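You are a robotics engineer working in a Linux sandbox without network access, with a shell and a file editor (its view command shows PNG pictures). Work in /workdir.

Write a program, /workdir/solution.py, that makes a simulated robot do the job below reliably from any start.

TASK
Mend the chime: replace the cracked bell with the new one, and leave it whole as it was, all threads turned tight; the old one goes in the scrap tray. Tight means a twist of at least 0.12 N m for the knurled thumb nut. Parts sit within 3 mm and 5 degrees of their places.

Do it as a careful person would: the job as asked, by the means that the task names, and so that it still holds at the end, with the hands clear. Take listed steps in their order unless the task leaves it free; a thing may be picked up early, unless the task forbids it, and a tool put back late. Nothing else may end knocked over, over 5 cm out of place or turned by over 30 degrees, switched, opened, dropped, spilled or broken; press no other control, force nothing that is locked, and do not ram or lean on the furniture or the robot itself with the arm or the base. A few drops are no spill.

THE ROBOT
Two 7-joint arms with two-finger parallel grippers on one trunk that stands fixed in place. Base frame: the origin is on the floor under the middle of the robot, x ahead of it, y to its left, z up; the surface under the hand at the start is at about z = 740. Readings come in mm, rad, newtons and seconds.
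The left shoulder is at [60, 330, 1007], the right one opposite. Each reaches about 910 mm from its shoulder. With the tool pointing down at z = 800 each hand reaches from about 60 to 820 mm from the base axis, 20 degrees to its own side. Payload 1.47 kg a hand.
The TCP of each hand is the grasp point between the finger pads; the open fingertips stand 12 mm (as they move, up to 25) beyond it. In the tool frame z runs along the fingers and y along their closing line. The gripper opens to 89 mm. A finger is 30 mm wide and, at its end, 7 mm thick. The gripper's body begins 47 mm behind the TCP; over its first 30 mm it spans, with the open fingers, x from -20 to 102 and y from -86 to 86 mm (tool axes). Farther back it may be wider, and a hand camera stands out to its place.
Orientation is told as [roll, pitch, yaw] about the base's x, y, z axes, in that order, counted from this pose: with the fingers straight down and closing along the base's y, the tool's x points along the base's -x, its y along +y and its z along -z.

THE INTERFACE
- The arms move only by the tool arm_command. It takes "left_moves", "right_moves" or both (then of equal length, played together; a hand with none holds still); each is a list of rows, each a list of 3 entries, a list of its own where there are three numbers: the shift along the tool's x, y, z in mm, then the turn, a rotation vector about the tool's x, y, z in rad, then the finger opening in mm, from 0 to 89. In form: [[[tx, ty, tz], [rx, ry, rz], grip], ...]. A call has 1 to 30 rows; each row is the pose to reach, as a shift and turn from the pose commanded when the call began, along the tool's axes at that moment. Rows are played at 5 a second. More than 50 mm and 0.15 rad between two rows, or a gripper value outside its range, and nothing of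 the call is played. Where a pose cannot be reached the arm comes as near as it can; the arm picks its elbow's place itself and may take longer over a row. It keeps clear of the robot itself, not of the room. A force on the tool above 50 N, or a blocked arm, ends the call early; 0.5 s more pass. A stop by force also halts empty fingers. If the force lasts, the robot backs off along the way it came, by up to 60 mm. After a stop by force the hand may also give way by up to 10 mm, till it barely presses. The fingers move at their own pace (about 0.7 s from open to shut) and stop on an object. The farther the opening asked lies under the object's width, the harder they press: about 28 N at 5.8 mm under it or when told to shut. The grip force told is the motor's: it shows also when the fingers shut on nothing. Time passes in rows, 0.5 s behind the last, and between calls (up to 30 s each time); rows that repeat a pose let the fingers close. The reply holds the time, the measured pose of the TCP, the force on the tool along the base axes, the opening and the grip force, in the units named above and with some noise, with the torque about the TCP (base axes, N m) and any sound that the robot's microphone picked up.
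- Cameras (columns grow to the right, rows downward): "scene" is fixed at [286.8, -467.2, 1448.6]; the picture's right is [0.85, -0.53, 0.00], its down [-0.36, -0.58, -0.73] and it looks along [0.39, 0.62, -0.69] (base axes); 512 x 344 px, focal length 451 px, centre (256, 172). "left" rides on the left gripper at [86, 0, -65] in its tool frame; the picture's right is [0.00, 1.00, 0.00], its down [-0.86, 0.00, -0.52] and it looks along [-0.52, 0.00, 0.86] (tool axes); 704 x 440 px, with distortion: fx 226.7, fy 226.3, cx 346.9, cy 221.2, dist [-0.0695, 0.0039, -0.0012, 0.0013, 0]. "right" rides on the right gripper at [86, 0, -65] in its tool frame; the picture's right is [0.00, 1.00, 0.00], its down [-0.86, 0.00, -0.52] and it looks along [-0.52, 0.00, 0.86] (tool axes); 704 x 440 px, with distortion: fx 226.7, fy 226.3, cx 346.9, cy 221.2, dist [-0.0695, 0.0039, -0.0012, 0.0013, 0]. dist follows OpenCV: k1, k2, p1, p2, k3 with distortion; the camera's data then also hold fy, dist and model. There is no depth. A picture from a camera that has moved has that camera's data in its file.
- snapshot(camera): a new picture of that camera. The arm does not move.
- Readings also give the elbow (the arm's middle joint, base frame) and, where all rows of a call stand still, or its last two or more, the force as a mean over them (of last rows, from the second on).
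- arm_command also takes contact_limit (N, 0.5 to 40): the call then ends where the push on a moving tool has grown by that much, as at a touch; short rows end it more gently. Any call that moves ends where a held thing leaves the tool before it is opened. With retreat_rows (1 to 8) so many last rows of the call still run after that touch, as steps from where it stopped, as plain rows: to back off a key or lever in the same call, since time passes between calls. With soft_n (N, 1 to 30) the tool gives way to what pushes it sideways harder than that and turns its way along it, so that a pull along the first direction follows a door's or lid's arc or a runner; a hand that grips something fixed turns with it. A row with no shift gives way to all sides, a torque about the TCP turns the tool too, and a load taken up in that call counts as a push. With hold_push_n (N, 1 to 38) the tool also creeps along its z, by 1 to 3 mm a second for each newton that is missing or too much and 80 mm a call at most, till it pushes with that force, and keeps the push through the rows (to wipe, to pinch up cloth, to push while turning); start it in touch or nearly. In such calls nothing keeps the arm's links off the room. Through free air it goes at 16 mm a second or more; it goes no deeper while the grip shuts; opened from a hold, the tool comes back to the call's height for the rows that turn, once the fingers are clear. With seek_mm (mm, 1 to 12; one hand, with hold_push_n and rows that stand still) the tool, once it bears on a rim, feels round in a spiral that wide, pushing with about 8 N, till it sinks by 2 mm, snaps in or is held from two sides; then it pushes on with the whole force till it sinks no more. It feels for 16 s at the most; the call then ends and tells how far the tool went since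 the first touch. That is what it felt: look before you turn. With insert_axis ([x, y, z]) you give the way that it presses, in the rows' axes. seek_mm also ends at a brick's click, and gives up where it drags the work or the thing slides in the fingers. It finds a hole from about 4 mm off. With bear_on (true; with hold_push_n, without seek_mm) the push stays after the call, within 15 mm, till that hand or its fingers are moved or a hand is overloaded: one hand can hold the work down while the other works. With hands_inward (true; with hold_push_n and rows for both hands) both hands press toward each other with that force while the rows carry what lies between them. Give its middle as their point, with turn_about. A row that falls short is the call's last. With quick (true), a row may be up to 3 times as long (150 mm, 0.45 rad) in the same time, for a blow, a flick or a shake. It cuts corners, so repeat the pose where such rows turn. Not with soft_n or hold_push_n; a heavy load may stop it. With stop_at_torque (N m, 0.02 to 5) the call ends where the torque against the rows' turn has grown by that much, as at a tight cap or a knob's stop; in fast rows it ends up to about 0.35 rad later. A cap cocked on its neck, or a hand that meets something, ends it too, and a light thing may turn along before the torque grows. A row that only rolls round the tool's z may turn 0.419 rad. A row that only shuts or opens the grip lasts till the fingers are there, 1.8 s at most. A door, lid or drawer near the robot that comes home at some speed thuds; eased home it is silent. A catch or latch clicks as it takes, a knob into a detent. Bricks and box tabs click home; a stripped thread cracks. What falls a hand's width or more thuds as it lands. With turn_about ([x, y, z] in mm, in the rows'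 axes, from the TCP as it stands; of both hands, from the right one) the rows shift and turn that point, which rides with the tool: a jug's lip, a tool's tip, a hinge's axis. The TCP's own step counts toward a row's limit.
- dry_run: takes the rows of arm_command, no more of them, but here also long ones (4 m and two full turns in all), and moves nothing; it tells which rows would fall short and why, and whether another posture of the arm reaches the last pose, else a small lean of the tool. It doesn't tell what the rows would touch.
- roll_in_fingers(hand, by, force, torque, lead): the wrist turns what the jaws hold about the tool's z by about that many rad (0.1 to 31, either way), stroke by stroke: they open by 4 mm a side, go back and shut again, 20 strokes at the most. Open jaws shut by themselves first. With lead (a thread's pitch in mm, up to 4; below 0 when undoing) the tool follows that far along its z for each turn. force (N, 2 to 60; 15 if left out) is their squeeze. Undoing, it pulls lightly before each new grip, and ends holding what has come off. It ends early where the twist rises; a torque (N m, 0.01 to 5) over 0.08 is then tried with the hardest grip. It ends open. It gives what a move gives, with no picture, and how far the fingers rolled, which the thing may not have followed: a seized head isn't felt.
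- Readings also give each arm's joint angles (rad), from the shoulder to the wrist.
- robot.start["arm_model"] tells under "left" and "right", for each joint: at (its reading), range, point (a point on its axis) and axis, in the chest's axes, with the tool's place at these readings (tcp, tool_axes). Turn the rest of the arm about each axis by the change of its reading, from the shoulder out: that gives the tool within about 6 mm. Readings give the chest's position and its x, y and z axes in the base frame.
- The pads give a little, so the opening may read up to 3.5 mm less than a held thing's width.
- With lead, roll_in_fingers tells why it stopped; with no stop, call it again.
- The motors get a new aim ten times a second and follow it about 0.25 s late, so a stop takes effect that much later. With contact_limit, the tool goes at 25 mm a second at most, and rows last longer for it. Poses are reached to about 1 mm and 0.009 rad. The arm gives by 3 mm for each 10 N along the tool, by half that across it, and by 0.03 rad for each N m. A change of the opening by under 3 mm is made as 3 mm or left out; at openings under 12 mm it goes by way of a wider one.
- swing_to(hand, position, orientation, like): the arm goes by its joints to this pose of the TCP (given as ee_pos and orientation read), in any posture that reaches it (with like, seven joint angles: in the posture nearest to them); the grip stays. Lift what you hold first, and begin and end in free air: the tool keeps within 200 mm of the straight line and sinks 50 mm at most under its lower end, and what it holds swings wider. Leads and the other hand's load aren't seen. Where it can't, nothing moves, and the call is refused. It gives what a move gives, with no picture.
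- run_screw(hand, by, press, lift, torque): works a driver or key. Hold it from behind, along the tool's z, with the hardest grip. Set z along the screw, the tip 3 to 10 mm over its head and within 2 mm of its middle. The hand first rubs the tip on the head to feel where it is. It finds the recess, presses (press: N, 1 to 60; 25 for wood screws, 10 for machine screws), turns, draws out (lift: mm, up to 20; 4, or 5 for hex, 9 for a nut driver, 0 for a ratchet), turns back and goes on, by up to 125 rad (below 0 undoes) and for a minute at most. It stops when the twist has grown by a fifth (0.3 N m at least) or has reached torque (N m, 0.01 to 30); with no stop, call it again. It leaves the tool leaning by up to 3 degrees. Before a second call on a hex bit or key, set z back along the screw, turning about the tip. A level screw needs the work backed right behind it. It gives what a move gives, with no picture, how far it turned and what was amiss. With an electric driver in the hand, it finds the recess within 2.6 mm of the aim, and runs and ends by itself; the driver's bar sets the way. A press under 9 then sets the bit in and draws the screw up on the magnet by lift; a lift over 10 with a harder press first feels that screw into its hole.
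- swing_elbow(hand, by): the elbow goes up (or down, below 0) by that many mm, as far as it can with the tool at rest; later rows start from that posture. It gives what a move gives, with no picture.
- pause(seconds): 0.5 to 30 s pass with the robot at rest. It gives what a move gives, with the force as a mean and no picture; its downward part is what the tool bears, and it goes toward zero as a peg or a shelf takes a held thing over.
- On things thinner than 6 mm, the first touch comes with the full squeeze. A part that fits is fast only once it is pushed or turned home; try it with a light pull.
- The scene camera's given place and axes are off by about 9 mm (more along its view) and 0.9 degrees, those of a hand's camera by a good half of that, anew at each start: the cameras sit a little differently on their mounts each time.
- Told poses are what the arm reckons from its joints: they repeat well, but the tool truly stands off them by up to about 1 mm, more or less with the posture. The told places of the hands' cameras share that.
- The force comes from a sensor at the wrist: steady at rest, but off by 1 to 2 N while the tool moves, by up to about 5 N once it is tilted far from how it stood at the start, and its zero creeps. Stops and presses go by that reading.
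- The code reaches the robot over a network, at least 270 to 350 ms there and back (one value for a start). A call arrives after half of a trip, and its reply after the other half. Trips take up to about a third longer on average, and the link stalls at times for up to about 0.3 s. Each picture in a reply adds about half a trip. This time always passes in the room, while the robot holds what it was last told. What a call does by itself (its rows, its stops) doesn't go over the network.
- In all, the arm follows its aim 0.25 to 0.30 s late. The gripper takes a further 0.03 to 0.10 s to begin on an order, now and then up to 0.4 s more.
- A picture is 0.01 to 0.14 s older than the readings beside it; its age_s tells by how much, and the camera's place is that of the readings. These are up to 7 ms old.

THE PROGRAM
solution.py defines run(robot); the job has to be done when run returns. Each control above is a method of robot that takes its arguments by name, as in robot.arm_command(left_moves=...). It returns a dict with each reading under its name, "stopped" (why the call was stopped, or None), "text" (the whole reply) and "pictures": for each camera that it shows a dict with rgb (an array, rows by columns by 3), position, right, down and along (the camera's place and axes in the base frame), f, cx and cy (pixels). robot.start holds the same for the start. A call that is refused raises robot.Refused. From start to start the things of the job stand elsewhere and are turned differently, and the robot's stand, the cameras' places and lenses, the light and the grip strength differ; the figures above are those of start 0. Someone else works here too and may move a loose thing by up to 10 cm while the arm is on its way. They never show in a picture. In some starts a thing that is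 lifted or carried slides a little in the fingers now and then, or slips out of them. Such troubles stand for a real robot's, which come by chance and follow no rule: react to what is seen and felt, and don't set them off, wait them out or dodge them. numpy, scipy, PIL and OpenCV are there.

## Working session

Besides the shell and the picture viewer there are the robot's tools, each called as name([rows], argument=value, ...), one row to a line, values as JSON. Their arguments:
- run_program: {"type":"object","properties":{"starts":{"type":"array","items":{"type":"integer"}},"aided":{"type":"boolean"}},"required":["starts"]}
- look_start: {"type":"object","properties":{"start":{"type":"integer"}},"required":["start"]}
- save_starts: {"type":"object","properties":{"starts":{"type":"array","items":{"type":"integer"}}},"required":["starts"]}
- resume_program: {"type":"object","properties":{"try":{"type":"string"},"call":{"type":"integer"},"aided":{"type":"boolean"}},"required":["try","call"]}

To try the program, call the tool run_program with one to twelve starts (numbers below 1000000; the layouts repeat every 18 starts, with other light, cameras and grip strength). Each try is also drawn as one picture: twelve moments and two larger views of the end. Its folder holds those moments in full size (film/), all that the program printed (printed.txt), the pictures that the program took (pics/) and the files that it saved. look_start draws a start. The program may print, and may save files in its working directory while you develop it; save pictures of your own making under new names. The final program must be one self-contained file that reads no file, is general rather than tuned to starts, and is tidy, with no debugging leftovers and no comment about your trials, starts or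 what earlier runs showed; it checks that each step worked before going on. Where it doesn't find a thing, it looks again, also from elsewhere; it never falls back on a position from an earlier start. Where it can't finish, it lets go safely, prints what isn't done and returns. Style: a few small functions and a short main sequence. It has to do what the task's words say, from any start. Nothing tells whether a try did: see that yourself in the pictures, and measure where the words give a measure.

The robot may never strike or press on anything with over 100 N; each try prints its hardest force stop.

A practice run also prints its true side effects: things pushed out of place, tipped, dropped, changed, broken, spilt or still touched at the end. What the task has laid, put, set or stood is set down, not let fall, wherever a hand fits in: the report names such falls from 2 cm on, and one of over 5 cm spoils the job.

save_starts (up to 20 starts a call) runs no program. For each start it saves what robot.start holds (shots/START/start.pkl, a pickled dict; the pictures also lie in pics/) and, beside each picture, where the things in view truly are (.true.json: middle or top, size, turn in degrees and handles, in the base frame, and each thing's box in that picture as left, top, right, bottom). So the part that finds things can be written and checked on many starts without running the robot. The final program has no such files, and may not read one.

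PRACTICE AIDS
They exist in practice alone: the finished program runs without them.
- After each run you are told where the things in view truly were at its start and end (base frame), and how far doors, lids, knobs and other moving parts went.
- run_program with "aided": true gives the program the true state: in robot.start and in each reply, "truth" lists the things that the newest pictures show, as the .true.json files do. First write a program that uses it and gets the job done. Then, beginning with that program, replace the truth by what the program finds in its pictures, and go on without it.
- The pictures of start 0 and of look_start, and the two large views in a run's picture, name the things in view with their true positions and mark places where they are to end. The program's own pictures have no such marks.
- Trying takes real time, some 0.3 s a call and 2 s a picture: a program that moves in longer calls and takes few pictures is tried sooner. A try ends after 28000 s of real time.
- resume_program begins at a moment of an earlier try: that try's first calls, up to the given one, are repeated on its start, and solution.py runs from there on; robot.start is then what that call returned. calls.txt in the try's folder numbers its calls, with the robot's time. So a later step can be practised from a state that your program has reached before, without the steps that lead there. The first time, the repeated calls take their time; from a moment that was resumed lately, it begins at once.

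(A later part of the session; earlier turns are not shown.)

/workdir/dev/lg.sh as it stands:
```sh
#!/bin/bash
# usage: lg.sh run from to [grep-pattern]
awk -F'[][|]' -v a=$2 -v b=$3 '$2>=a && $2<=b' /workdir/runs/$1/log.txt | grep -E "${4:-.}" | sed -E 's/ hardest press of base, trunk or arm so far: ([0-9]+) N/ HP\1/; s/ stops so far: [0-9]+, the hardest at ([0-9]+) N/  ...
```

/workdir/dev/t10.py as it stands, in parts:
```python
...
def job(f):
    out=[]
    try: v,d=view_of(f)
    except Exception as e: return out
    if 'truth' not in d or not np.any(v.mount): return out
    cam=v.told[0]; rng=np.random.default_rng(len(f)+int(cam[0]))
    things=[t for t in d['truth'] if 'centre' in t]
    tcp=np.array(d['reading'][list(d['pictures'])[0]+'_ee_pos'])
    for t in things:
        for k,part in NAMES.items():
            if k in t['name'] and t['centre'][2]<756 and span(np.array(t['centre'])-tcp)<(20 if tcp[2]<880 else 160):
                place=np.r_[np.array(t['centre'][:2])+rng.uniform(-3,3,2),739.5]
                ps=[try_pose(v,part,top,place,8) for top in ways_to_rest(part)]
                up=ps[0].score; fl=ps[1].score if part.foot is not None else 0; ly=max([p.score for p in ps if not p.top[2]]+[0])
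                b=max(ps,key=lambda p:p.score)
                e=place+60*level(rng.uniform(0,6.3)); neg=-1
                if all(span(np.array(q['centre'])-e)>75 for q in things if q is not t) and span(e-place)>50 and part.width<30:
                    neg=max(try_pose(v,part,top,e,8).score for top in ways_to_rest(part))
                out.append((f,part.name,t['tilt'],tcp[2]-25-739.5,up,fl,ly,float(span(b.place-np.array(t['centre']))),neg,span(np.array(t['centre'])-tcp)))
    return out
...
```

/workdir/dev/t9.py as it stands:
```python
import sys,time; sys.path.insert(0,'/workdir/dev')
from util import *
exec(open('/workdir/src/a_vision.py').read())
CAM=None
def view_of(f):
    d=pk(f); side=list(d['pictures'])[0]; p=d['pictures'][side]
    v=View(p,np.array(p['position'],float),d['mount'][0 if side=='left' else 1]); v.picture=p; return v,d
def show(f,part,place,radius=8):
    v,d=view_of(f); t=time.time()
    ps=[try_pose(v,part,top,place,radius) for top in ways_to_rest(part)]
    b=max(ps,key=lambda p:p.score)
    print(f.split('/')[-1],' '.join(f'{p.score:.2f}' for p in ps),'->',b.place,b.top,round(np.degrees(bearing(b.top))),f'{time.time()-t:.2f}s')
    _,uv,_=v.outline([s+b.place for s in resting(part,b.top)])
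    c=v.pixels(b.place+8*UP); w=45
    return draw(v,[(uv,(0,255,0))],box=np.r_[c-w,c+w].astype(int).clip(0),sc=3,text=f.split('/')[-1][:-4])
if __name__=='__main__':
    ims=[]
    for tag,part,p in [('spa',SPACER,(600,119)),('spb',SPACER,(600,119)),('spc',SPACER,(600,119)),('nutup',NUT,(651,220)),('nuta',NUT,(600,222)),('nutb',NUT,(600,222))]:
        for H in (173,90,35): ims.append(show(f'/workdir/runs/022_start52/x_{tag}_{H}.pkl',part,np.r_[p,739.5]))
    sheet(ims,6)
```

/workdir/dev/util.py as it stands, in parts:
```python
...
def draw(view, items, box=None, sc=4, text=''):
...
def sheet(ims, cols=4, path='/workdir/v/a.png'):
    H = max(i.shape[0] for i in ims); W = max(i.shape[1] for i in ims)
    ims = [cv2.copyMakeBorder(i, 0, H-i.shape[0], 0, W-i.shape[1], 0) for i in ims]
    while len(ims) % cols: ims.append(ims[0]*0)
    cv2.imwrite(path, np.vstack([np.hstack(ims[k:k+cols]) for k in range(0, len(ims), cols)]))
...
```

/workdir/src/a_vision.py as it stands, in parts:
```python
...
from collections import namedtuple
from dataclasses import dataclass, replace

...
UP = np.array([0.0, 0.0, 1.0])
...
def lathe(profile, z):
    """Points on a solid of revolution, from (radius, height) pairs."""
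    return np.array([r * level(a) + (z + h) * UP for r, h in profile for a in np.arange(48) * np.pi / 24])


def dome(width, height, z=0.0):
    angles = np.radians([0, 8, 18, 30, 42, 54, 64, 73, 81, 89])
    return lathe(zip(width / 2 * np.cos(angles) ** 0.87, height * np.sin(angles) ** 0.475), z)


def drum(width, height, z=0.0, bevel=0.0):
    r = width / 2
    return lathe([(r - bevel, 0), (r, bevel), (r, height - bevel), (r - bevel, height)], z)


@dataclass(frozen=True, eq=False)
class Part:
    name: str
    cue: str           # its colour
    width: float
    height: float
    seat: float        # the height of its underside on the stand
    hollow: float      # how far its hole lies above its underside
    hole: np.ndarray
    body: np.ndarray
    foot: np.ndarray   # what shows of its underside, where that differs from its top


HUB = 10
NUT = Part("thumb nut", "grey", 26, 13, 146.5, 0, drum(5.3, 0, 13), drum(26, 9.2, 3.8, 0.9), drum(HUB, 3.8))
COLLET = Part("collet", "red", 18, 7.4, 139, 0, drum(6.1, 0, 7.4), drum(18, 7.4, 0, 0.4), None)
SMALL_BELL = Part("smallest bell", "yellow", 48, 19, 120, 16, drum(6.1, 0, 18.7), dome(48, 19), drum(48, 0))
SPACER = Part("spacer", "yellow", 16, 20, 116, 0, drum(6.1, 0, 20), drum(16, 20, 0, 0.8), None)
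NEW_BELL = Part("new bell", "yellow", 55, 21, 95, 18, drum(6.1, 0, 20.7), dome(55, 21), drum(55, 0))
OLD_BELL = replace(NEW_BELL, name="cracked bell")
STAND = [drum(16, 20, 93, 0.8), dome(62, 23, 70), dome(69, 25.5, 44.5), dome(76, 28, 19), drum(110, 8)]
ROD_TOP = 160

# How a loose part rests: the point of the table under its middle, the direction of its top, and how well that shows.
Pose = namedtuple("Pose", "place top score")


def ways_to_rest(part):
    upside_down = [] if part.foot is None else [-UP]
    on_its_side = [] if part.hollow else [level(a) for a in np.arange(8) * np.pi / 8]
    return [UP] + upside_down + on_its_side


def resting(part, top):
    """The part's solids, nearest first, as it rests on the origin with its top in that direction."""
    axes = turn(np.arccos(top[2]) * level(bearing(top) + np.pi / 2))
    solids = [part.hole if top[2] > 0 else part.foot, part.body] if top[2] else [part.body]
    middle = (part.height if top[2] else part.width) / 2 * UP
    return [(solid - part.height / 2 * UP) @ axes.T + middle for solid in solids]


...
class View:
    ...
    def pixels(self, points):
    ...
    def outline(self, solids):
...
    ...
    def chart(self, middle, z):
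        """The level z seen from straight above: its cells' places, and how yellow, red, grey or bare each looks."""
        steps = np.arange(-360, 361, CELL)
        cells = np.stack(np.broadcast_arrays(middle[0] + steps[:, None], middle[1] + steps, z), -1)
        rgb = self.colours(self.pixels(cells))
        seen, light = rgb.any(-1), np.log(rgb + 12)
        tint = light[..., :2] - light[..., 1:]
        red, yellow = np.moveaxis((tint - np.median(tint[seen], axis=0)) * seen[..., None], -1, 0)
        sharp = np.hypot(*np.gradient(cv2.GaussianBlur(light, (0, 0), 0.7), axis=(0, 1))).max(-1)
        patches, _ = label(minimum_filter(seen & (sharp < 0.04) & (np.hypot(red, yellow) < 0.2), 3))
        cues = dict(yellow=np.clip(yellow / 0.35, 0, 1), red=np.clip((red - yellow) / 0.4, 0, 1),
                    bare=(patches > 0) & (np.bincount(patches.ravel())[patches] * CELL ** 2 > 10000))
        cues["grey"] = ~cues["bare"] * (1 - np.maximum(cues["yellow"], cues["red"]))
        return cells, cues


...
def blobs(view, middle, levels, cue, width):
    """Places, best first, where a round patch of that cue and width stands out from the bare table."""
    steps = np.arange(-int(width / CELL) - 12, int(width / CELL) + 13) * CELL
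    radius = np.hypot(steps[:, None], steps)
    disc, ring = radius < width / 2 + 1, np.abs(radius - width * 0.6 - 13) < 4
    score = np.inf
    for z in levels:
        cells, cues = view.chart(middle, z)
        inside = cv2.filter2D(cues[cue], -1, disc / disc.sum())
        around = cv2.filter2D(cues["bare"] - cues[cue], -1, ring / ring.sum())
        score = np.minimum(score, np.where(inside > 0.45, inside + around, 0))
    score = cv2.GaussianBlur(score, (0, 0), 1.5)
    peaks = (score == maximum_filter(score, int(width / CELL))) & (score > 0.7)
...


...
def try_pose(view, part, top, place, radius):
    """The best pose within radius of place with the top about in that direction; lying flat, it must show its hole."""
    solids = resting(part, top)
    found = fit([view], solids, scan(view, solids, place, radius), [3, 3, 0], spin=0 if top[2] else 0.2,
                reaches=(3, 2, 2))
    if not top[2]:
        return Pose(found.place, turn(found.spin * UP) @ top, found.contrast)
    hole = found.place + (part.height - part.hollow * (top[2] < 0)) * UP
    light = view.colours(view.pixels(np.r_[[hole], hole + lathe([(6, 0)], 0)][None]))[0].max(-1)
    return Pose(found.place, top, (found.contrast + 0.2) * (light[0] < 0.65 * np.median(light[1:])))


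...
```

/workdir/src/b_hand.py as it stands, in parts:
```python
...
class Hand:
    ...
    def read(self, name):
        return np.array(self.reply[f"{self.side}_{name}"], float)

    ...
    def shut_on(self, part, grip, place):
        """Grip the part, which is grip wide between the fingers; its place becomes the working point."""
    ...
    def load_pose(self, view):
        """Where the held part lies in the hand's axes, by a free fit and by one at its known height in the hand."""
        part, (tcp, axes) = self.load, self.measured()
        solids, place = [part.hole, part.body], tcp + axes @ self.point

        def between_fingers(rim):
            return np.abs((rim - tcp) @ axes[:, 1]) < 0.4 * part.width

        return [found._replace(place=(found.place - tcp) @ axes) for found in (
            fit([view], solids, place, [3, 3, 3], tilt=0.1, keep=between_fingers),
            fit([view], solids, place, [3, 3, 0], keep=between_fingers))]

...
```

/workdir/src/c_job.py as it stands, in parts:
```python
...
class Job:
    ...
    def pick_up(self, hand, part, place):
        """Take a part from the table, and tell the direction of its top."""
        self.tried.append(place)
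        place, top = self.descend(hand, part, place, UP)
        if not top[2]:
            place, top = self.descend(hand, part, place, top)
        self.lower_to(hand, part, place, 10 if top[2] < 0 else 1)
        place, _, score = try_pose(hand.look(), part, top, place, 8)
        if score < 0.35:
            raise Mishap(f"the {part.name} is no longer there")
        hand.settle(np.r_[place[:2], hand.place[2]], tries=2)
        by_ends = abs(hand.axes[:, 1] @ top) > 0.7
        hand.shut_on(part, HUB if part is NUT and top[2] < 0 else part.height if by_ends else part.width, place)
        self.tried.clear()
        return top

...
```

```bash
cd /workdir && W=130 dev/lg.sh 028_start52 490 665 'sight|MISH' | sed 's/fetch>//; s/locate>search>//' | head -60; dev/lg.sh 028_start52 490 560 'pic' | cut -c1-50
```

```text
[498|1506] sight park>set_down thumb nut [593.69 24.72 739.46] [0. 0. 1.] 0.78
[504|1519] sight pick_out thumb nut [591.51 23.72 739.46] [0. 0. 1.] 0.89
[504|1519] sight pick_out thumb nut [752.45 -279.77 739.46] [0.65 0.76 0. ] 0.44
[504|1519] sight pick_out thumb nut [814.58 -267.57 739.46] [0. 1. 0.] 0.40
[504|1519] sight pick_out thumb nut [570.38 -279.51 739.46] [0. 1. 0.] 0.60
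[504|1519] sight pick_out thumb nut [674.16 -278.65 739.46] [0.99 -0.11 0. ] 0.58
[504|1519] sight pick_out thumb nut [732.81 -54.2 739.46] [-0.69 0.72 0. ] 0.61
[504|1519] sight pick_out thumb nut [644.75 -261.77 739.46] [-0.06 1. 0. ] 0.27
[504|1519] sight pick_out thumb nut [593.16 -279.45 739.46] [1. -0.03 0. ] 0.31
[511|1530] sight pick_up>descend thumb nut [591.56 24.01 739.46] [-0. -0. -1.] 0.86
[514|1536] sight pick_up>descend thumb nut [592.01 23.83 739.46] [-0. -0. -1.] 0.65
[517|1540] MISHAP pick_up the thumb nut is no longer there
[521|1546] sight pick_out thumb nut [591.71 23.72 739.46] [0. 0. 1.] 0.87
[521|1546] sight pick_out thumb nut [833.14 -277.5 739.46] [0.35 0.94 0. ] 0.62
[521|1546] sight pick_out thumb nut [747.11 -277.64 739.46] [0.44 0.9 0. ] 0.50
[521|1546] sight pick_out thumb nut [571. -279.14 739.46] [-0. 1. 0.] 0.55
[521|1546] sight pick_out thumb nut [673.41 -278.19 739.46] [0.99 -0.11 0. ] 0.60
[521|1546] sight pick_out thumb nut [719.7 -56.76 739.46] [-0.91 0.41 0. ] 0.61
[521|1546] sight pick_out thumb nut [619.28 -261.24 739.46] [0.03 1. 0. ] 0.25
[528|1557] sight pick_up>descend thumb nut [591.88 23.91 739.46] [-0. -0. -1.] 0.81
[531|1562] sight pick_up>descend thumb nut [591.81 24.01 739.46] [-0. -0. -1.] 0.66
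[534|1566] MISHAP pick_up the thumb nut is no longer there
[538|1572] sight pick_out thumb nut [591.8 23.88 739.46] [0. 0. 1.] 0.85
[538|1572] sight pick_out thumb nut [823.19 -276.51 739.46] [0.09 1. 0. ] 0.59
[538|1572] sight pick_out thumb nut [747.12 -277.84 739.46] [0.44 0.9 0. ] 0.49
[538|1572] sight pick_out thumb nut [674.01 -278.29 739.46] [1. -0.09 0. ] 0.51
[538|1572] sight pick_out thumb nut [564.31 -278.08 739.46] [0.99 -0.11 0. ] 0.57
[538|1572] sight pick_out thumb nut [719.47 -56.27 739.46] [-0.91 0.41 0. ] 0.61
[538|1572] sight pick_out thumb nut [613.05 -259.84 739.46] [-0.63 0.77 0. ] 0.30
[556|1607] sight relay>pick_up>descend thumb nut [717.75 -57.58 739.46] [-0.94 0.33 0. ] 0.11
[556|1607] MISHAP relay>pick_up>descend the thumb nut is no longer there
[561|1616] sight pick_out thumb nut [591.7 23.45 739.46] [0. 0. 1.] 0.90
[561|1616] sight pick_out thumb nut [755.57 -277.51 739.46] [0.04 1. 0. ] 0.56
[561|1616] sight pick_out thumb nut [836.7 -277.1 739.46] [0.38 0.92 0. ] 0.56
[561|1616] sight pick_out thumb nut [572.65 -279.48 739.46] [-0.02 1. 0. ] 0.58
[561|1616] sight pick_out thumb nut [677.53 -279.38 739.46] [1. -0.03 0. ] 0.55
[561|1616] sight pick_out thumb nut [628.15 -261.52 739.46] [0.03 1. 0. ] 0.25
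[569|1632] sight relay>pick_up>descend thumb nut [565. -284.18 739.46] [1. -0.02 0. ] 0.55
[572|1637] sight relay>pick_up>descend thumb nut [565.28 -283.36 739.46] [1. 0.01 0. ] 0.39
[572|1637] MISHAP relay>pick_up>descend the thumb nut is no longer there
[577|1646] sight pick_out thumb nut [591.71 23.54 739.46] [0. 0. 1.] 0.92
[577|1646] sight pick_out thumb nut [834.95 -279.38 739.46] [0.04 1. 0. ] 0.48
[577|1646] sight pick_out thumb nut [752.55 -279.17 739.46] [-0.96 0.28 0. ] 0.57
[577|1646] sight pick_out thumb nut [678.04 -279.37 739.46] [1. 0.02 0. ] 0.55
[577|1646] sight pick_out thumb nut [573.32 -279.75 739.46] [-0.03 1. 0. ] 0.58
[577|1646] sight pick_out thumb nut [790.93 -265.11 739.46] [-0.74 0.67 0. ] 0.40
[577|1646] sight pick_out thumb nut [681.22 129.65 739.46] [0. 0. 1.] 0.60
[577|1646] sight pick_out thumb nut [678.01 54.75 739.46] [0. 0. 1.] 0.66
[584|1659] sight pick_up>descend thumb nut [681.46 52.34 739.46] [0.71 0.7 0. ] 0.28
[584|1659] MISHAP pick_up>descend the thumb nut is no longer there
[588|1665] sight pick_out thumb nut [591.72 23.55 739.46] [0. 0. 1.] 1.03
[588|1665] sight pick_out thumb nut [835.43 -276.89 739.46] [0.34 0.94 0. ] 0.58
[588|1665] sight pick_out thumb nut [753.24 -275.24 739.46] [-0.92 0.38 0. ] 0.51
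[588|1665] sight pick_out thumb nut [564.96 -280.13 739.46] [1. 0.09 0. ] 0.53
[588|1665] sight pick_out thumb nut [676.99 -278.82 739.46] [1. -0.07 0. ] 0.56
[588|1665] sight pick_out thumb nut [806.28 -8.29 739.46] [-0.93 0.37 0. ] 0.62
[588|1665] sight pick_out thumb nut [801.98 -266.66 739.46] [0.43 0.9 0. ] 0.38
[588|1665] sight pick_out thumb nut [639.27 -260.7 739.46] [0.02 1. 0. ] 0.24
[595|1677] sight pick_up>descend thumb nut [591.4 23.66 739.46] [-0. -0. -1.] 0.85
[598|1683] sight pick_up>descend thumb nut [592.26 23.92 739.46] [0. 0. 1.] 0.60
[491|1486] pic 115 park>look cracked b[783, 312, 7
[498|1506] pic 116 park>set_down>look knurled t[59
[499|1506] pic 117 tr knurled t[593, 24, 746]t180 
[504|1519] pic 118 fetch>locate>search>look knurle
[504|1519] sight fetch>locate>search>pick_out thum
[504|1519] sight fetch>locate>search>pick_out thum
[504|1519] sight fetch>locate>search>pick_out thum
[504|1519] sight fetch>locate>search>pick_out thum
[504|1519] sight fetch>locate>search>pick_out thum
[504|1519] sight fetch>locate>search>pick_out thum
[504|1519] sight fetch>locate>search>pick_out thum
[504|1519] sight fetch>locate>search>pick_out thum
[505|1521] mv l fetch>pick_up>descend>hover [591. 
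[507|1522] pic 119 fetch>pick_up>descend>grasp_yaw
[508|1524] mv l fetch>pick_up>descend>hover [591.2
[509|1529] mv l fetch>pick_up>descend>lower_to [59
[511|1530] pic 120 fetch>pick_up>descend>look knur
[511|1530] sight fetch>pick_up>descend thumb nut [
[512|1534] mv l fetch>pick_up>descend>lower_to [59
[514|1536] pic 121 fetch>pick_up>descend>look knur
[514|1536] sight fetch>pick_up>descend thumb nut [
[515|1538] mv l fetch>pick_up>lower_to [591.3 23.4
[517|1540] pic 122 fetch>pick_up>look knurled t[59
[517|1540] fit fetch>pick_up>try_pose [597.68 23.6
[517|1540] MISHAP fetch>pick_up the thumb nut is n
[521|1546] pic 123 fetch>locate>search>look knurle
[521|1546] sight fetch>locate>search>pick_out thum
[521|1546] sight fetch>locate>search>pick_out thum
[521|1546] sight fetch>locate>search>pick_out thum
[521|1546] sight fetch>locate>search>pick_out thum
[521|1546] sight fetch>locate>search>pick_out thum
[521|1546] sight fetch>locate>search>pick_out thum
[521|1546] sight fetch>locate>search>pick_out thum
[522|1548] mv l fetch>pick_up>descend>hover [591.6
[524|1549] pic 124 fetch>pick_up>descend>grasp_yaw
[525|1551] mv l fetch>pick_up>descend>hover [591.7
[526|1555] mv l fetch>pick_up>descend>lower_to [59
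[528|1557] pic 125 fetch>pick_up>descend>look knur
[528|1557] sight fetch>pick_up>descend thumb nut [
[529|1561] mv l fetch>pick_up>descend>lower_to [59
[531|1562] pic 126 fetch>pick_up>descend>look knur
[531|1562] sight fetch>pick_up>descend thumb nut [
[532|1565] mv l fetch>pick_up>lower_to [591.4 24. 
[534|1566] pic 127 fetch>pick_up>look knurled t[59
[534|1566] fit fetch>pick_up>try_pose [597.88 23.8
[534|1566] MISHAP fetch>pick_up the thumb nut is n
[538|1572] pic 128 fetch>locate>search>look knurle
[538|1572] sight fetch>locate>search>pick_out thum
[538|1572] sight fetch>locate>search>pick_out thum
[538|1572] sight fetch>locate>search>pick_out thum
[538|1572] sight fetch>locate>search>pick_out thum
[538|1572] sight fetch>locate>search>pick_out thum
[538|1572] sight fetch>locate>search>pick_out thum
[538|1572] sight fetch>locate>search>pick_out thum
[543|1586] pic 129 fetch>relay>calibrate>look knur
[546|1589] pic 130 fetch>relay>calibrate>look knur
[549|1594] pic 131 fetch>relay>calibrate>look knur
[550|1598] mv r fetch>relay>pick_up>descend>hover 
[552|1599] pic 132 fetch>relay>pick_up>descend>gra
[553|1601] mv r fetch>relay>pick_up>descend>hover 
[554|1606] mv r fetch>relay>pick_up>descend>lower_
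[556|1607] pic 133 fetch>relay>pick_up>descend>loo
[556|1607] sight fetch>relay>pick_up>descend thumb
[556|1607] MISHAP fetch>relay>pick_up>descend the 
```

```bash
cd /workdir && cat > dev/t14.py <<'E'
import sys; sys.path.insert(0,'/workdir/dev')
from t9 import *
ims=[]
for n in (116,118,120,121,122,126,127,128):
    f=glob.glob(f'/workdir/runs/028_start52/s{n}_*.pkl')[0]; v,d=view_of(f); P=np.array([592,24,739.46])
    c=v.pixels(P+8*UP); w=42
    ims.append(draw(v,[],box=np.r_[c-w,c+w].astype(int).clip(0),sc=4,text=str(n)))
    _,uv,_=v.outline([s+P for s in resting(NUT,-UP)])
    ims.append(draw(v,[(uv,(0,255,0))],box=np.r_[c-w,c+w].astype(int).clip(0),sc=4,text=str(n)))
sheet(ims,4)
E
python dev/t14.py
```

```text
(no output)
```

View /workdir/v/a.png

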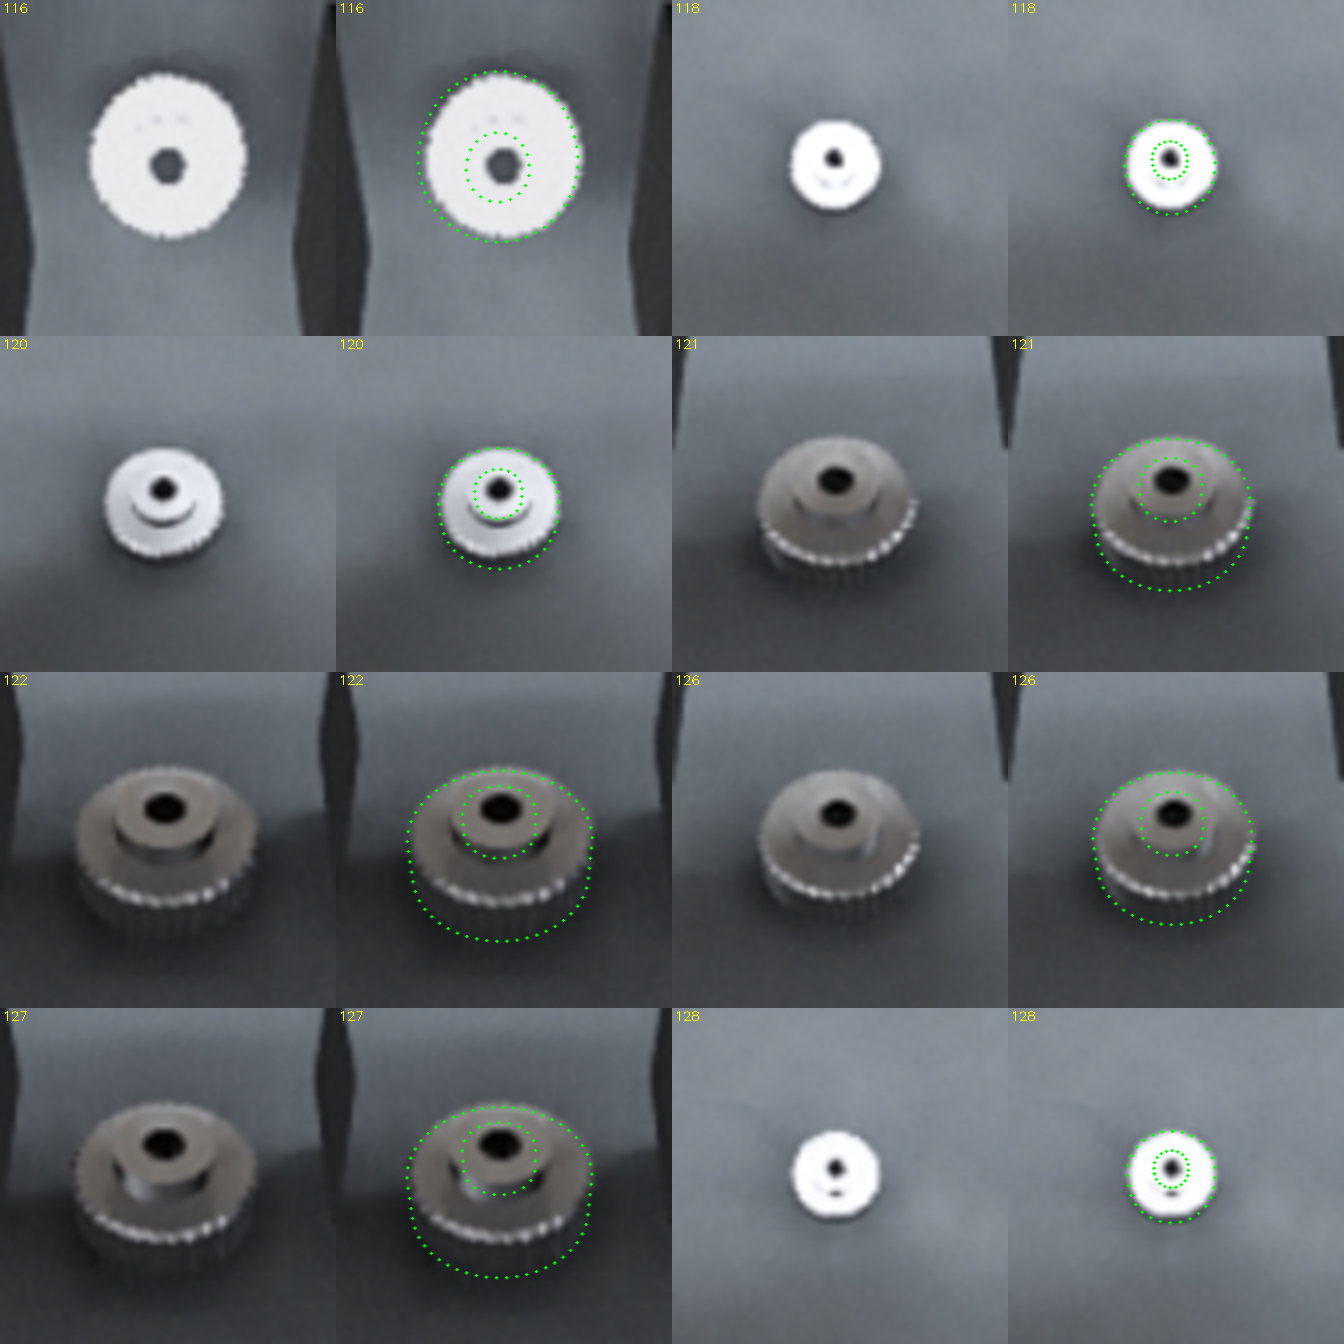

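```bash
cd /workdir && python - <<'E'
p='/workdir/src/a_vision.py'; s=open(p).read()
a=s.index('@dataclass'); b=s.index('STAND = ')
s=s[:a]+'''@dataclass(frozen=True, eq=False)
class Part:
    name: str
    cue: str        # its colour
    width: float
    height: float
    seat: float     # the height of its underside on the stand
    hollow: float   # how far its hole lies above its underside
    body: np.ndarray
    top: list       # the outlines that show best from above, nearest first
    bottom: list    # the same from below, where that differs


def bell(name, width, height, seat):
    body = dome(width, height)
    return Part(name, "yellow", width, height, seat, height - 3, body,
                [ring(6.1, height - 0.3), body], [ring(width, 0), body])


def sleeve(name, cue, width, height, seat, bevel):
    body = drum(width, height, 0, bevel)
    return Part(name, cue, width, height, seat, 0, body, [ring(6.1, height), body], [])


NUT = Part("thumb nut", "grey", 26, 13, 146.5, 0, drum(26, 9.2, 3.8, 0.9),
           [ring(5.3, 13), ring(25.2, 12.7)], [ring(5.3, 0), ring(25.2, 4.1)])
NUT_HUB = 14
COLLET = sleeve("collet", "red", 18, 7.4, 139, 0.4)
SMALL_BELL = bell("smallest bell", 48, 19, 120)
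SPACER = sleeve("spacer", "yellow", 16, 20, 116, 0.8)
NEW_BELL = bell("new bell", 55, 21, 95)
OLD_BELL = bell("cracked bell", 55, 21, 95)
'''+s[b:]
s=s.replace('from dataclasses import dataclass, replace','from dataclasses import dataclass')
s=s.replace('''def dome(''','''def ring(width, z):
    return lathe([(width / 2, 0)], z)


def dome(''')
s=s.replace("upside_down = [] if part.foot is None else [-UP]","upside_down = [-UP] if part.bottom else []")
s=s.replace("solids = [part.hole if top[2] > 0 else part.foot, part.body] if top[2] else [part.body]","solids = part.top if top[2] > 0 else part.bottom if top[2] < 0 else [part.body]")
s=s.replace("hole + lathe([(6, 0)], 0)]","hole + ring(12, 0)]")
s=s.replace('''        cues["grey"] = ~cues["bare"] * (1 - np.maximum(cues["yellow"], cues["red"]))''','''        dark = light[..., 1] < np.median(light[seen, 1]) - 0.35
        cues["grey"] = ~(cues["bare"] | dark) * (1 - np.maximum(cues["yellow"], cues["red"]))''')
s=s.replace("    return cells[peaks][np.argsort(-score[peaks])][:12]","    blobs.scores = -np.sort(-score[peaks])\n    return cells[peaks][np.argsort(-score[peaks])][:12]")
open(p,'w').write(s)
p='/workdir/src/b_hand.py'; s=open(p).read()
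s=s.replace("[part.hole, part.body], tcp","[part.top[0], part.body], tcp")
open(p,'w').write(s)
p='/workdir/src/c_job.py'; s=open(p).read()
s=s.replace("shut_on(part, HUB","shut_on(part, NUT_HUB")
open(p,'w').write(s)
E
sed -i 's/part.foot is not None/part.bottom/' dev/t10.py; python dev/t10.py '016_*' '015_*' '028_*' | grep -E "nut|tilt  90"; python dev/t9.py | grep nut| cut -c1-120
```

```text
collet         tilt  90 h  -10 n   2 true min/med 0.60 0.65 other med/max 0.00 0.00 margin min 0.60 wrong 0 err max 2.1 neg max 0.44
collet         tilt  90 h   20 n   5 true min/med 0.82 0.84 other med/max 0.00 0.00 margin min 0.82 wrong 0 err max 2.0 neg max 0.51
collet         tilt  90 h   60 n   4 true min/med 0.93 0.95 other med/max 0.00 0.00 margin min 0.93 wrong 0 err max 2.3 neg max 0.39
collet         tilt  90 h  120 n   6 true min/med 0.90 0.97 other med/max 0.00 0.74 margin min 0.26 wrong 0 err max 2.0 neg max 0.27
thumb nut      tilt   0 h  -10 n   8 true min/med 0.69 0.82 other med/max 0.50 0.63 margin min 0.13 wrong 0 err max 1.5 neg max 0.47
thumb nut      tilt   0 h   20 n  16 true min/med 0.77 0.83 other med/max 0.62 0.74 margin min 0.07 wrong 0 err max 1.7 neg max 0.52
thumb nut      tilt   0 h   60 n   8 true min/med 1.06 1.14 other med/max 0.95 0.99 margin min 0.07 wrong 0 err max 1.5 neg max 0.27
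thumb nut      tilt   0 h  120 n  80 true min/med 0.00 1.20 other med/max 1.04 1.18 margin min -0.43 wrong 4 err max 7.9 neg max 0.27
thumb nut      tilt   0 h  200 n   8 true min/med 1.20 1.20 other med/max 1.20 1.20 margin min 0.00 wrong 5 err max 1.8 neg max 0.01
thumb nut      tilt  90 h   20 n   2 true min/med 0.47 0.59 other med/max 0.26 0.52 margin min -0.04 wrong 1 err max 7.6 neg max 0.28
thumb nut      tilt  90 h   60 n   1 true min/med 0.53 0.53 other med/max 0.00 0.00 margin min 0.53 wrong 0 err max 1.4 neg max 0.00
thumb nut      tilt  90 h  120 n   2 true min/med 0.65 0.67 other med/max 0.00 0.00 margin min 0.65 wrong 0 err max 1.5 neg max 0.26
thumb nut      tilt 180 h  -10 n   3 true min/med 0.92 0.93 other med/max 0.38 0.39 margin min 0.53 wrong 0 err max 0.8 neg max 0.13
thumb nut      tilt 180 h   20 n   4 true min/med 0.89 0.90 other med/max 0.51 0.84 margin min 0.36 wrong 0 err max 1.6 neg max 0.16
thumb nut      tilt 180 h   60 n   3 true min/med 1.14 1.16 other med/max 0.89 0.91 margin min 0.27 wrong 0 err max 1.4 neg max 0.13
thumb nut      tilt 180 h  120 n  12 true min/med 1.00 1.20 other med/max 1.03 1.20 margin min 0.00 wrong 2 err max 1.8 neg max 0.17
thumb nut      tilt 180 h  200 n   5 true min/med 1.15 1.18 other med/max 1.16 1.20 margin min 0.00 wrong 1 err max 1.3 neg max 0.02
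spacer         tilt  90 h  -10 n   1 true min/med 0.54 0.54 other med/max 0.00 0.00 margin min 0.54 wrong 0 err max 2.5 neg max 0.41
spacer         tilt  90 h   20 n   2 true min/med 0.68 0.72 other med/max 0.00 0.00 margin min 0.68 wrong 0 err max 2.6 neg max 0.37
spacer         tilt  90 h   60 n   2 true min/med 0.71 0.76 other med/max 0.00 0.00 margin min 0.71 wrong 0 err max 2.8 neg max 0.41
spacer         tilt  90 h  120 n   3 true min/med 0.81 0.88 other med/max 0.00 0.00 margin min 0.81 wrong 0 err max 1.8 neg max 0.25
x_nutup_173.pkl 1.20 1.16 0.41 0.31 0.33 0.38 0.36 0.46 0.52 0.39 -> [649.76 219.82 739.5 ] [0. 0. 1.] 0 0.07s
x_nutup_90.pkl 1.11 1.02 0.44 0.33 0.39 0.29 0.39 0.33 0.32 0.37 -> [649.8  219.68 739.5 ] [0. 0. 1.] 0 0.09s
x_nutup_35.pkl 0.75 0.56 0.45 0.44 0.42 0.33 0.25 0.25 0.33 0.40 -> [650.15 219.9  739.5 ] [0. 0. 1.] 0 0.10s
x_nuta_173.pkl 0.00 0.00 0.63 0.49 0.55 0.42 0.50 0.38 0.35 0.47 -> [594.41 222.43 739.5 ] [ 0.98 -0.2   0.  ] -11 0.07s
x_nuta_90.pkl 0.00 0.00 0.39 0.42 0.44 0.38 0.45 0.43 0.36 0.40 -> [593.51 216.72 739.5 ] [0.04 1.   0.  ] 87 0.09s
x_nuta_35.pkl 0.00 0.00 0.49 0.26 0.28 0.26 0.20 0.24 0.29 0.39 -> [595.34 222.39 739.5 ] [ 0.98 -0.18  0.  ] -10 0.10s
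x_nutb_173.pkl 0.00 0.00 0.50 0.42 0.40 0.39 0.40 0.48 0.53 0.42 -> [598.52 221.53 739.5 ] [-0.74  0.67  0.  ] 138 0.07s
x_nutb_90.pkl 0.00 0.00 0.59 0.35 0.39 0.41 0.40 0.31 0.35 0.34 -> [593.78 224.54 739.5 ] [ 0.99 -0.12  0.  ] -7 0.09s
x_nutb_35.pkl 0.00 0.00 0.62 0.26 0.34 0.29 0.27 0.38 0.37 0.47 -> [593.61 223.41 739.5 ] [ 0.99 -0.11  0.  ] -7 0.10s
```

```bash
cd /workdir; ls; cat src/a_vision.py
```

```text
dev
exp.sh
exp2.sh
mk.sh
pics
runs
shots
solution.py
src
src_v1
start0
v
"""Mend the chime: swap the cracked bell for the new one, rebuild the stack and tighten the thumb nut.

Lengths are in mm, in the base frame. A part's place is the middle of its underside.
"""
from collections import namedtuple
from dataclasses import dataclass

import cv2
import numpy as np
from scipy.ndimage import distance_transform_edt, label, maximum_filter, minimum_filter
from scipy.spatial.transform import Rotation

UP = np.array([0.0, 0.0, 1.0])
CELL = 1.5


class Mishap(Exception):
    """A step did not work out."""


# ---------------------------------------------------------------- shapes

def turn(vector):
    return Rotation.from_rotvec(vector).as_matrix()


def level(angle):
    return np.array([np.cos(angle), np.sin(angle), 0.0])


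def bearing(vector):
    return np.arctan2(vector[1], vector[0])


def span(vector):
    return np.hypot(vector[..., 0], vector[..., 1])


def lathe(profile, z):
    """Points on a solid of revolution, from (radius, height) pairs."""
    return np.array([r * level(a) + (z + h) * UP for r, h in profile for a in np.arange(48) * np.pi / 24])


def ring(width, z):
    return lathe([(width / 2, 0)], z)


def dome(width, height, z=0.0):
    angles = np.radians([0, 8, 18, 30, 42, 54, 64, 73, 81, 89])
    return lathe(zip(width / 2 * np.cos(angles) ** 0.87, height * np.sin(angles) ** 0.475), z)


def drum(width, height, z=0.0, bevel=0.0):
    r = width / 2
    return lathe([(r - bevel, 0), (r, bevel), (r, height - bevel), (r - bevel, height)], z)


@dataclass(frozen=True, eq=False)
class Part:
    name: str
    cue: str        # its colour
    width: float
    height: float
    seat: float     # the height of its underside on the stand
    hollow: float   # how far its hole lies above its underside
    body: np.ndarray
    top: list       # the outlines that show best from above, nearest first
    bottom: list    # the same from below, where that differs


def bell(name, width, height, seat):
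    body = dome(width, height)
    return Part(name, "yellow", width, height, seat, height - 3, body,
                [ring(6.1, height - 0.3), body], [ring(width, 0), body])


def sleeve(name, cue, width, height, seat, bevel):
    body = drum(width, height, 0, bevel)
    return Part(name, cue, width, height, seat, 0, body, [ring(6.1, height), body], [])


NUT = Part("thumb nut", "grey", 26, 13, 146.5, 0, drum(26, 9.2, 3.8, 0.9),
           [ring(5.3, 13), ring(25.2, 12.7)], [ring(5.3, 0), ring(25.2, 4.1)])
NUT_HUB = 14
COLLET = sleeve("collet", "red", 18, 7.4, 139, 0.4)
SMALL_BELL = bell("smallest bell", 48, 19, 120)
SPACER = sleeve("spacer", "yellow", 16, 20, 116, 0.8)
NEW_BELL = bell("new bell", 55, 21, 95)
OLD_BELL = bell("cracked bell", 55, 21, 95)
STAND = [drum(16, 20, 93, 0.8), dome(62, 23, 70), dome(69, 25.5, 44.5), dome(76, 28, 19), drum(110, 8)]
ROD_TOP = 160

# How a loose part rests: the point of the table under its middle, the direction of its top, and how well that shows.
Pose = namedtuple("Pose", "place top score")


def ways_to_rest(part):
    upside_down = [-UP] if part.bottom else []
    on_its_side = [] if part.hollow else [level(a) for a in np.arange(8) * np.pi / 8]
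    return [UP] + upside_down + on_its_side


def resting(part, top):
    """The part's solids, nearest first, as it rests on the origin with its top in that direction."""
    axes = turn(np.arccos(top[2]) * level(bearing(top) + np.pi / 2))
    solids = part.top if top[2] > 0 else part.bottom if top[2] < 0 else [part.body]
    middle = (part.height if top[2] else part.width) / 2 * UP
    return [(solid - part.height / 2 * UP) @ axes.T + middle for solid in solids]


# ---------------------------------------------------------------- seeing

class View:
    """A hand camera's picture; mount is the correction of the camera's place and axes."""

    def __init__(self, picture, place, mount):
        self.rgb = cv2.GaussianBlur(np.float32(picture["rgb"]), (0, 0), 0.6)
        self.focus, self.centre = [picture["f"], picture["fy"]], [picture["cx"], picture["cy"]]
        self.dist, self.told, self.mount = picture["dist"], (place, camera_axes(picture)), mount

    def pixels(self, points):
        place, axes = self.told
        c = (points - place - axes @ self.mount[:3]) @ (axes @ turn(self.mount[3:]))
        x, y = (np.clip(c[..., k] / np.maximum(c[..., 2], 1), -2.5, 2.5) for k in (0, 1))
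        k1, k2, p1, p2, k3 = self.dist
        rr = x * x + y * y
        gain = 1 + rr * (k1 + rr * (k2 + rr * k3))
        u = x * gain + 2 * p1 * x * y + p2 * (rr + 2 * x * x)
        v = y * gain + 2 * p2 * x * y + p1 * (rr + 2 * y * y)
        return np.stack([u, v], -1) * self.focus + self.centre

    def colours(self, pixels):
        return cv2.remap(self.rgb, np.float32(pixels), None, cv2.INTER_LINEAR, borderValue=0)

    def outline(self, solids):
        """Points, pixels and normals along what shows of the solids' outlines (nearest first)."""
        found, nearer = [], []
        for points in solids:
            uv = self.pixels(points)
            hull = cv2.convexHull(np.float32(uv), returnPoints=False)[:, 0]
            hull = np.r_[hull, hull[0]]
            way = np.r_[0, np.cumsum(span(np.diff(uv[hull], axis=0)))]
            at = np.linspace(0, way[-1], max(20, int(way[-1] / 2.5)), endpoint=False)
            rim = np.stack([np.interp(at, way, points[hull, k]) for k in range(3)], -1)
            uv = self.pixels(rim)
            normals = (np.roll(uv, -1, 0) - np.roll(uv, 1, 0))[:, ::-1] * [1, -1]
            normals /= span(normals)[:, None] + 1e-9
            shows = np.array([all(cv2.pointPolygonTest(n, tuple(p), True) < -2 for n in nearer) for p in uv])
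            nearer.append(np.float32(uv))
            found.append((rim[shows], uv[shows], normals[shows]))
        return [np.concatenate(column) for column in zip(*found)]

    def edges(self, uv, normals, reach):
        """The best edge within reach along each normal, and its strength."""
        steps = np.arange(-reach - 1, reach + 1.01, 0.25)
        line = self.colours(uv[:, None] + normals[:, None] * steps[:, None])
        slope = np.linalg.norm(line[:, 4:] - line[:, :-4], axis=-1)
        steps = steps[2:-2]
        peaks = slope * np.pad((slope[:, 1:-1] >= slope[:, :-2]) & (slope[:, 1:-1] > slope[:, 2:]), [(0, 0), (1, 1)])
        best = np.argmax(np.sqrt(peaks) * np.exp(-(steps / reach) ** 2), axis=1)
        weight = np.exp(-((steps - steps[best, None]) / 0.85) ** 2) * slope ** 2 + 1e-9
        return uv + normals * (weight @ steps / weight.sum(1))[:, None], peaks[np.arange(len(uv)), best]

    def chart(self, middle, z):
        """The level z seen from straight above: its cells' places, and how yellow, red, grey or bare each looks."""
        steps = np.arange(-360, 361, CELL)
        cells = np.stack(np.broadcast_arrays(middle[0] + steps[:, None], middle[1] + steps, z), -1)
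        rgb = self.colours(self.pixels(cells))
        seen, light = rgb.any(-1), np.log(rgb + 12)
        tint = light[..., :2] - light[..., 1:]
        red, yellow = np.moveaxis((tint - np.median(tint[seen], axis=0)) * seen[..., None], -1, 0)
        sharp = np.hypot(*np.gradient(cv2.GaussianBlur(light, (0, 0), 0.7), axis=(0, 1))).max(-1)
        patches, _ = label(minimum_filter(seen & (sharp < 0.04) & (np.hypot(red, yellow) < 0.2), 3))
        cues = dict(yellow=np.clip(yellow / 0.35, 0, 1), red=np.clip((red - yellow) / 0.4, 0, 1),
                    bare=(patches > 0) & (np.bincount(patches.ravel())[patches] * CELL ** 2 > 10000))
        dark = light[..., 1] < np.median(light[seen, 1]) - 0.35
        cues["grey"] = ~(cues["bare"] | dark) * (1 - np.maximum(cues["yellow"], cues["red"]))
        return cells, cues


def camera_axes(picture):
    return np.array([picture[k] for k in ("right", "down", "along")], float).T


Fit = namedtuple("Fit", "place tilt spin mount match contrast")


def fit(views, solids, place, spread, tilt=0.0, spin=0.0, mount=0.0, reaches=(6, 4, 3, 2, 2), keep=None):
    """Shift and turn the solids, and correct the camera's mount, each within its spread, to lay outlines on edges.

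    match is the share of the outline points that then lie on an edge; contrast counts faint edges for less.
    """
    guess, x = np.r_[place, np.zeros(9)], np.r_[place, 0, 0, 0, views[0].mount]
    spread = np.r_[spread, tilt, tilt, spin, [mount] * 3, [mount / 400] * 3]
    free = np.flatnonzero(spread)

    def misses(x):
        for view in views:
            view.mount = x[6:]
        return np.concatenate([np.sum((view.pixels(rim @ turn(x[3:6]).T + x[:3]) - edge) * normals, axis=1)
                               for view, (rim, edge, normals, _) in zip(views, pairs)])

    for reach in reaches:
        axes, pairs = turn(x[3:6]), []
        for view in views:
            view.mount = x[6:]
            rim, uv, normals = view.outline([solid @ axes.T + x[:3] for solid in solids])
            edge, strength = view.edges(uv, normals, reach)
            use = slice(None) if keep is None else keep(rim)
            pairs.append([column[use] for column in ((rim - x[:3]) @ axes, edge, normals, strength)])
        strength = np.concatenate([pair[3] for pair in pairs])
        miss, step = misses(x), np.zeros(len(free))
        slopes = np.array([misses(x + np.eye(12)[k] * spread / 1000) - miss for k in free]).T * 1000
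        for _ in range(8):
            weight = np.minimum(strength / 12, 1) / (1 + ((miss + slopes @ step) * 4 / reach) ** 2)
            step = -np.linalg.solve(slopes.T * weight @ slopes + np.eye(len(free)),
                                    slopes.T * weight @ miss + (x - guess)[free] / spread[free])
        x[free] += step * spread[free]
    good = (np.abs(misses(x)) < 0.8) & (strength > 3)
    contrast = np.mean(good * np.minimum(strength / 20, 1))
    return Fit(x[:3], np.degrees(span(x[3:5])), x[5], x[6:], good.mean(), contrast)


def blobs(view, middle, levels, cue, width):
    """Places, best first, where a round patch of that cue and width stands out from the bare table."""
    steps = np.arange(-int(width / CELL) - 12, int(width / CELL) + 13) * CELL
    radius = np.hypot(steps[:, None], steps)
    disc, ring = radius < width / 2 + 1, np.abs(radius - width * 0.6 - 13) < 4
    score = np.inf
    for z in levels:
        cells, cues = view.chart(middle, z)
        inside = cv2.filter2D(cues[cue], -1, disc / disc.sum())
        around = cv2.filter2D(cues["bare"] - cues[cue], -1, ring / ring.sum())
        score = np.minimum(score, np.where(inside > 0.45, inside + around, 0))
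    score = cv2.GaussianBlur(score, (0, 0), 1.5)
    peaks = (score == maximum_filter(score, int(width / CELL))) & (score > 0.7)
    blobs.scores = -np.sort(-score[peaks])
    return cells[peaks][np.argsort(-score[peaks])][:12]


def scan(view, solids, place, radius):
    """The place within radius, on the same level, where the solids' outlines cross the most edges."""
    rim, _, normals = view.outline([solid + place for solid in solids])
    steps = np.linspace(-radius, radius, 41)
    shifts = np.array([[x, y, 0] for x in steps for y in steps])
    uv = view.pixels(rim + shifts[:, None])
    contrast = np.linalg.norm(view.colours(uv + normals) - view.colours(uv - normals), axis=-1)
    return place + shifts[np.argmax(np.minimum(contrast, 30).mean(1))]


def try_pose(view, part, top, place, radius):
    """The best pose within radius of place with the top about in that direction; lying flat, it must show its hole."""
    solids = resting(part, top)
    found = fit([view], solids, scan(view, solids, place, radius), [3, 3, 0], spin=0 if top[2] else 0.2,
                reaches=(3, 2, 2))
    if not top[2]:
        return Pose(found.place, turn(found.spin * UP) @ top, found.contrast)
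    hole = found.place + (part.height - part.hollow * (top[2] < 0)) * UP
    light = view.colours(view.pixels(np.r_[[hole], hole + ring(12, 0)][None]))[0].max(-1)
    return Pose(found.place, top, (found.contrast + 0.2) * (light[0] < 0.65 * np.median(light[1:])))


def sight(view, part, place, radius):
    """The likeliest way in which the part rests within radius of place."""
    return max((try_pose(view, part, top, place, radius) for top in ways_to_rest(part)), key=lambda pose: pose.score)


def tray_in(view, middle):
    """The middle of the red tray's floor, if the view shows most of the tray."""
    cells, cues = view.chart(middle, middle[2] + 14)
    patches, _ = cv2.findContours(np.uint8(cues["red"] > 0.7), cv2.RETR_EXTERNAL, cv2.CHAIN_APPROX_SIMPLE)
    if not patches:
        return None
    (column, row), sides, _ = cv2.minAreaRect(max(patches, key=cv2.contourArea))
    whole = 100 < min(sides) * CELL and 120 < max(sides) * CELL < 170
    return cells[round(row), round(column)] - 10 * UP if whole else None
```

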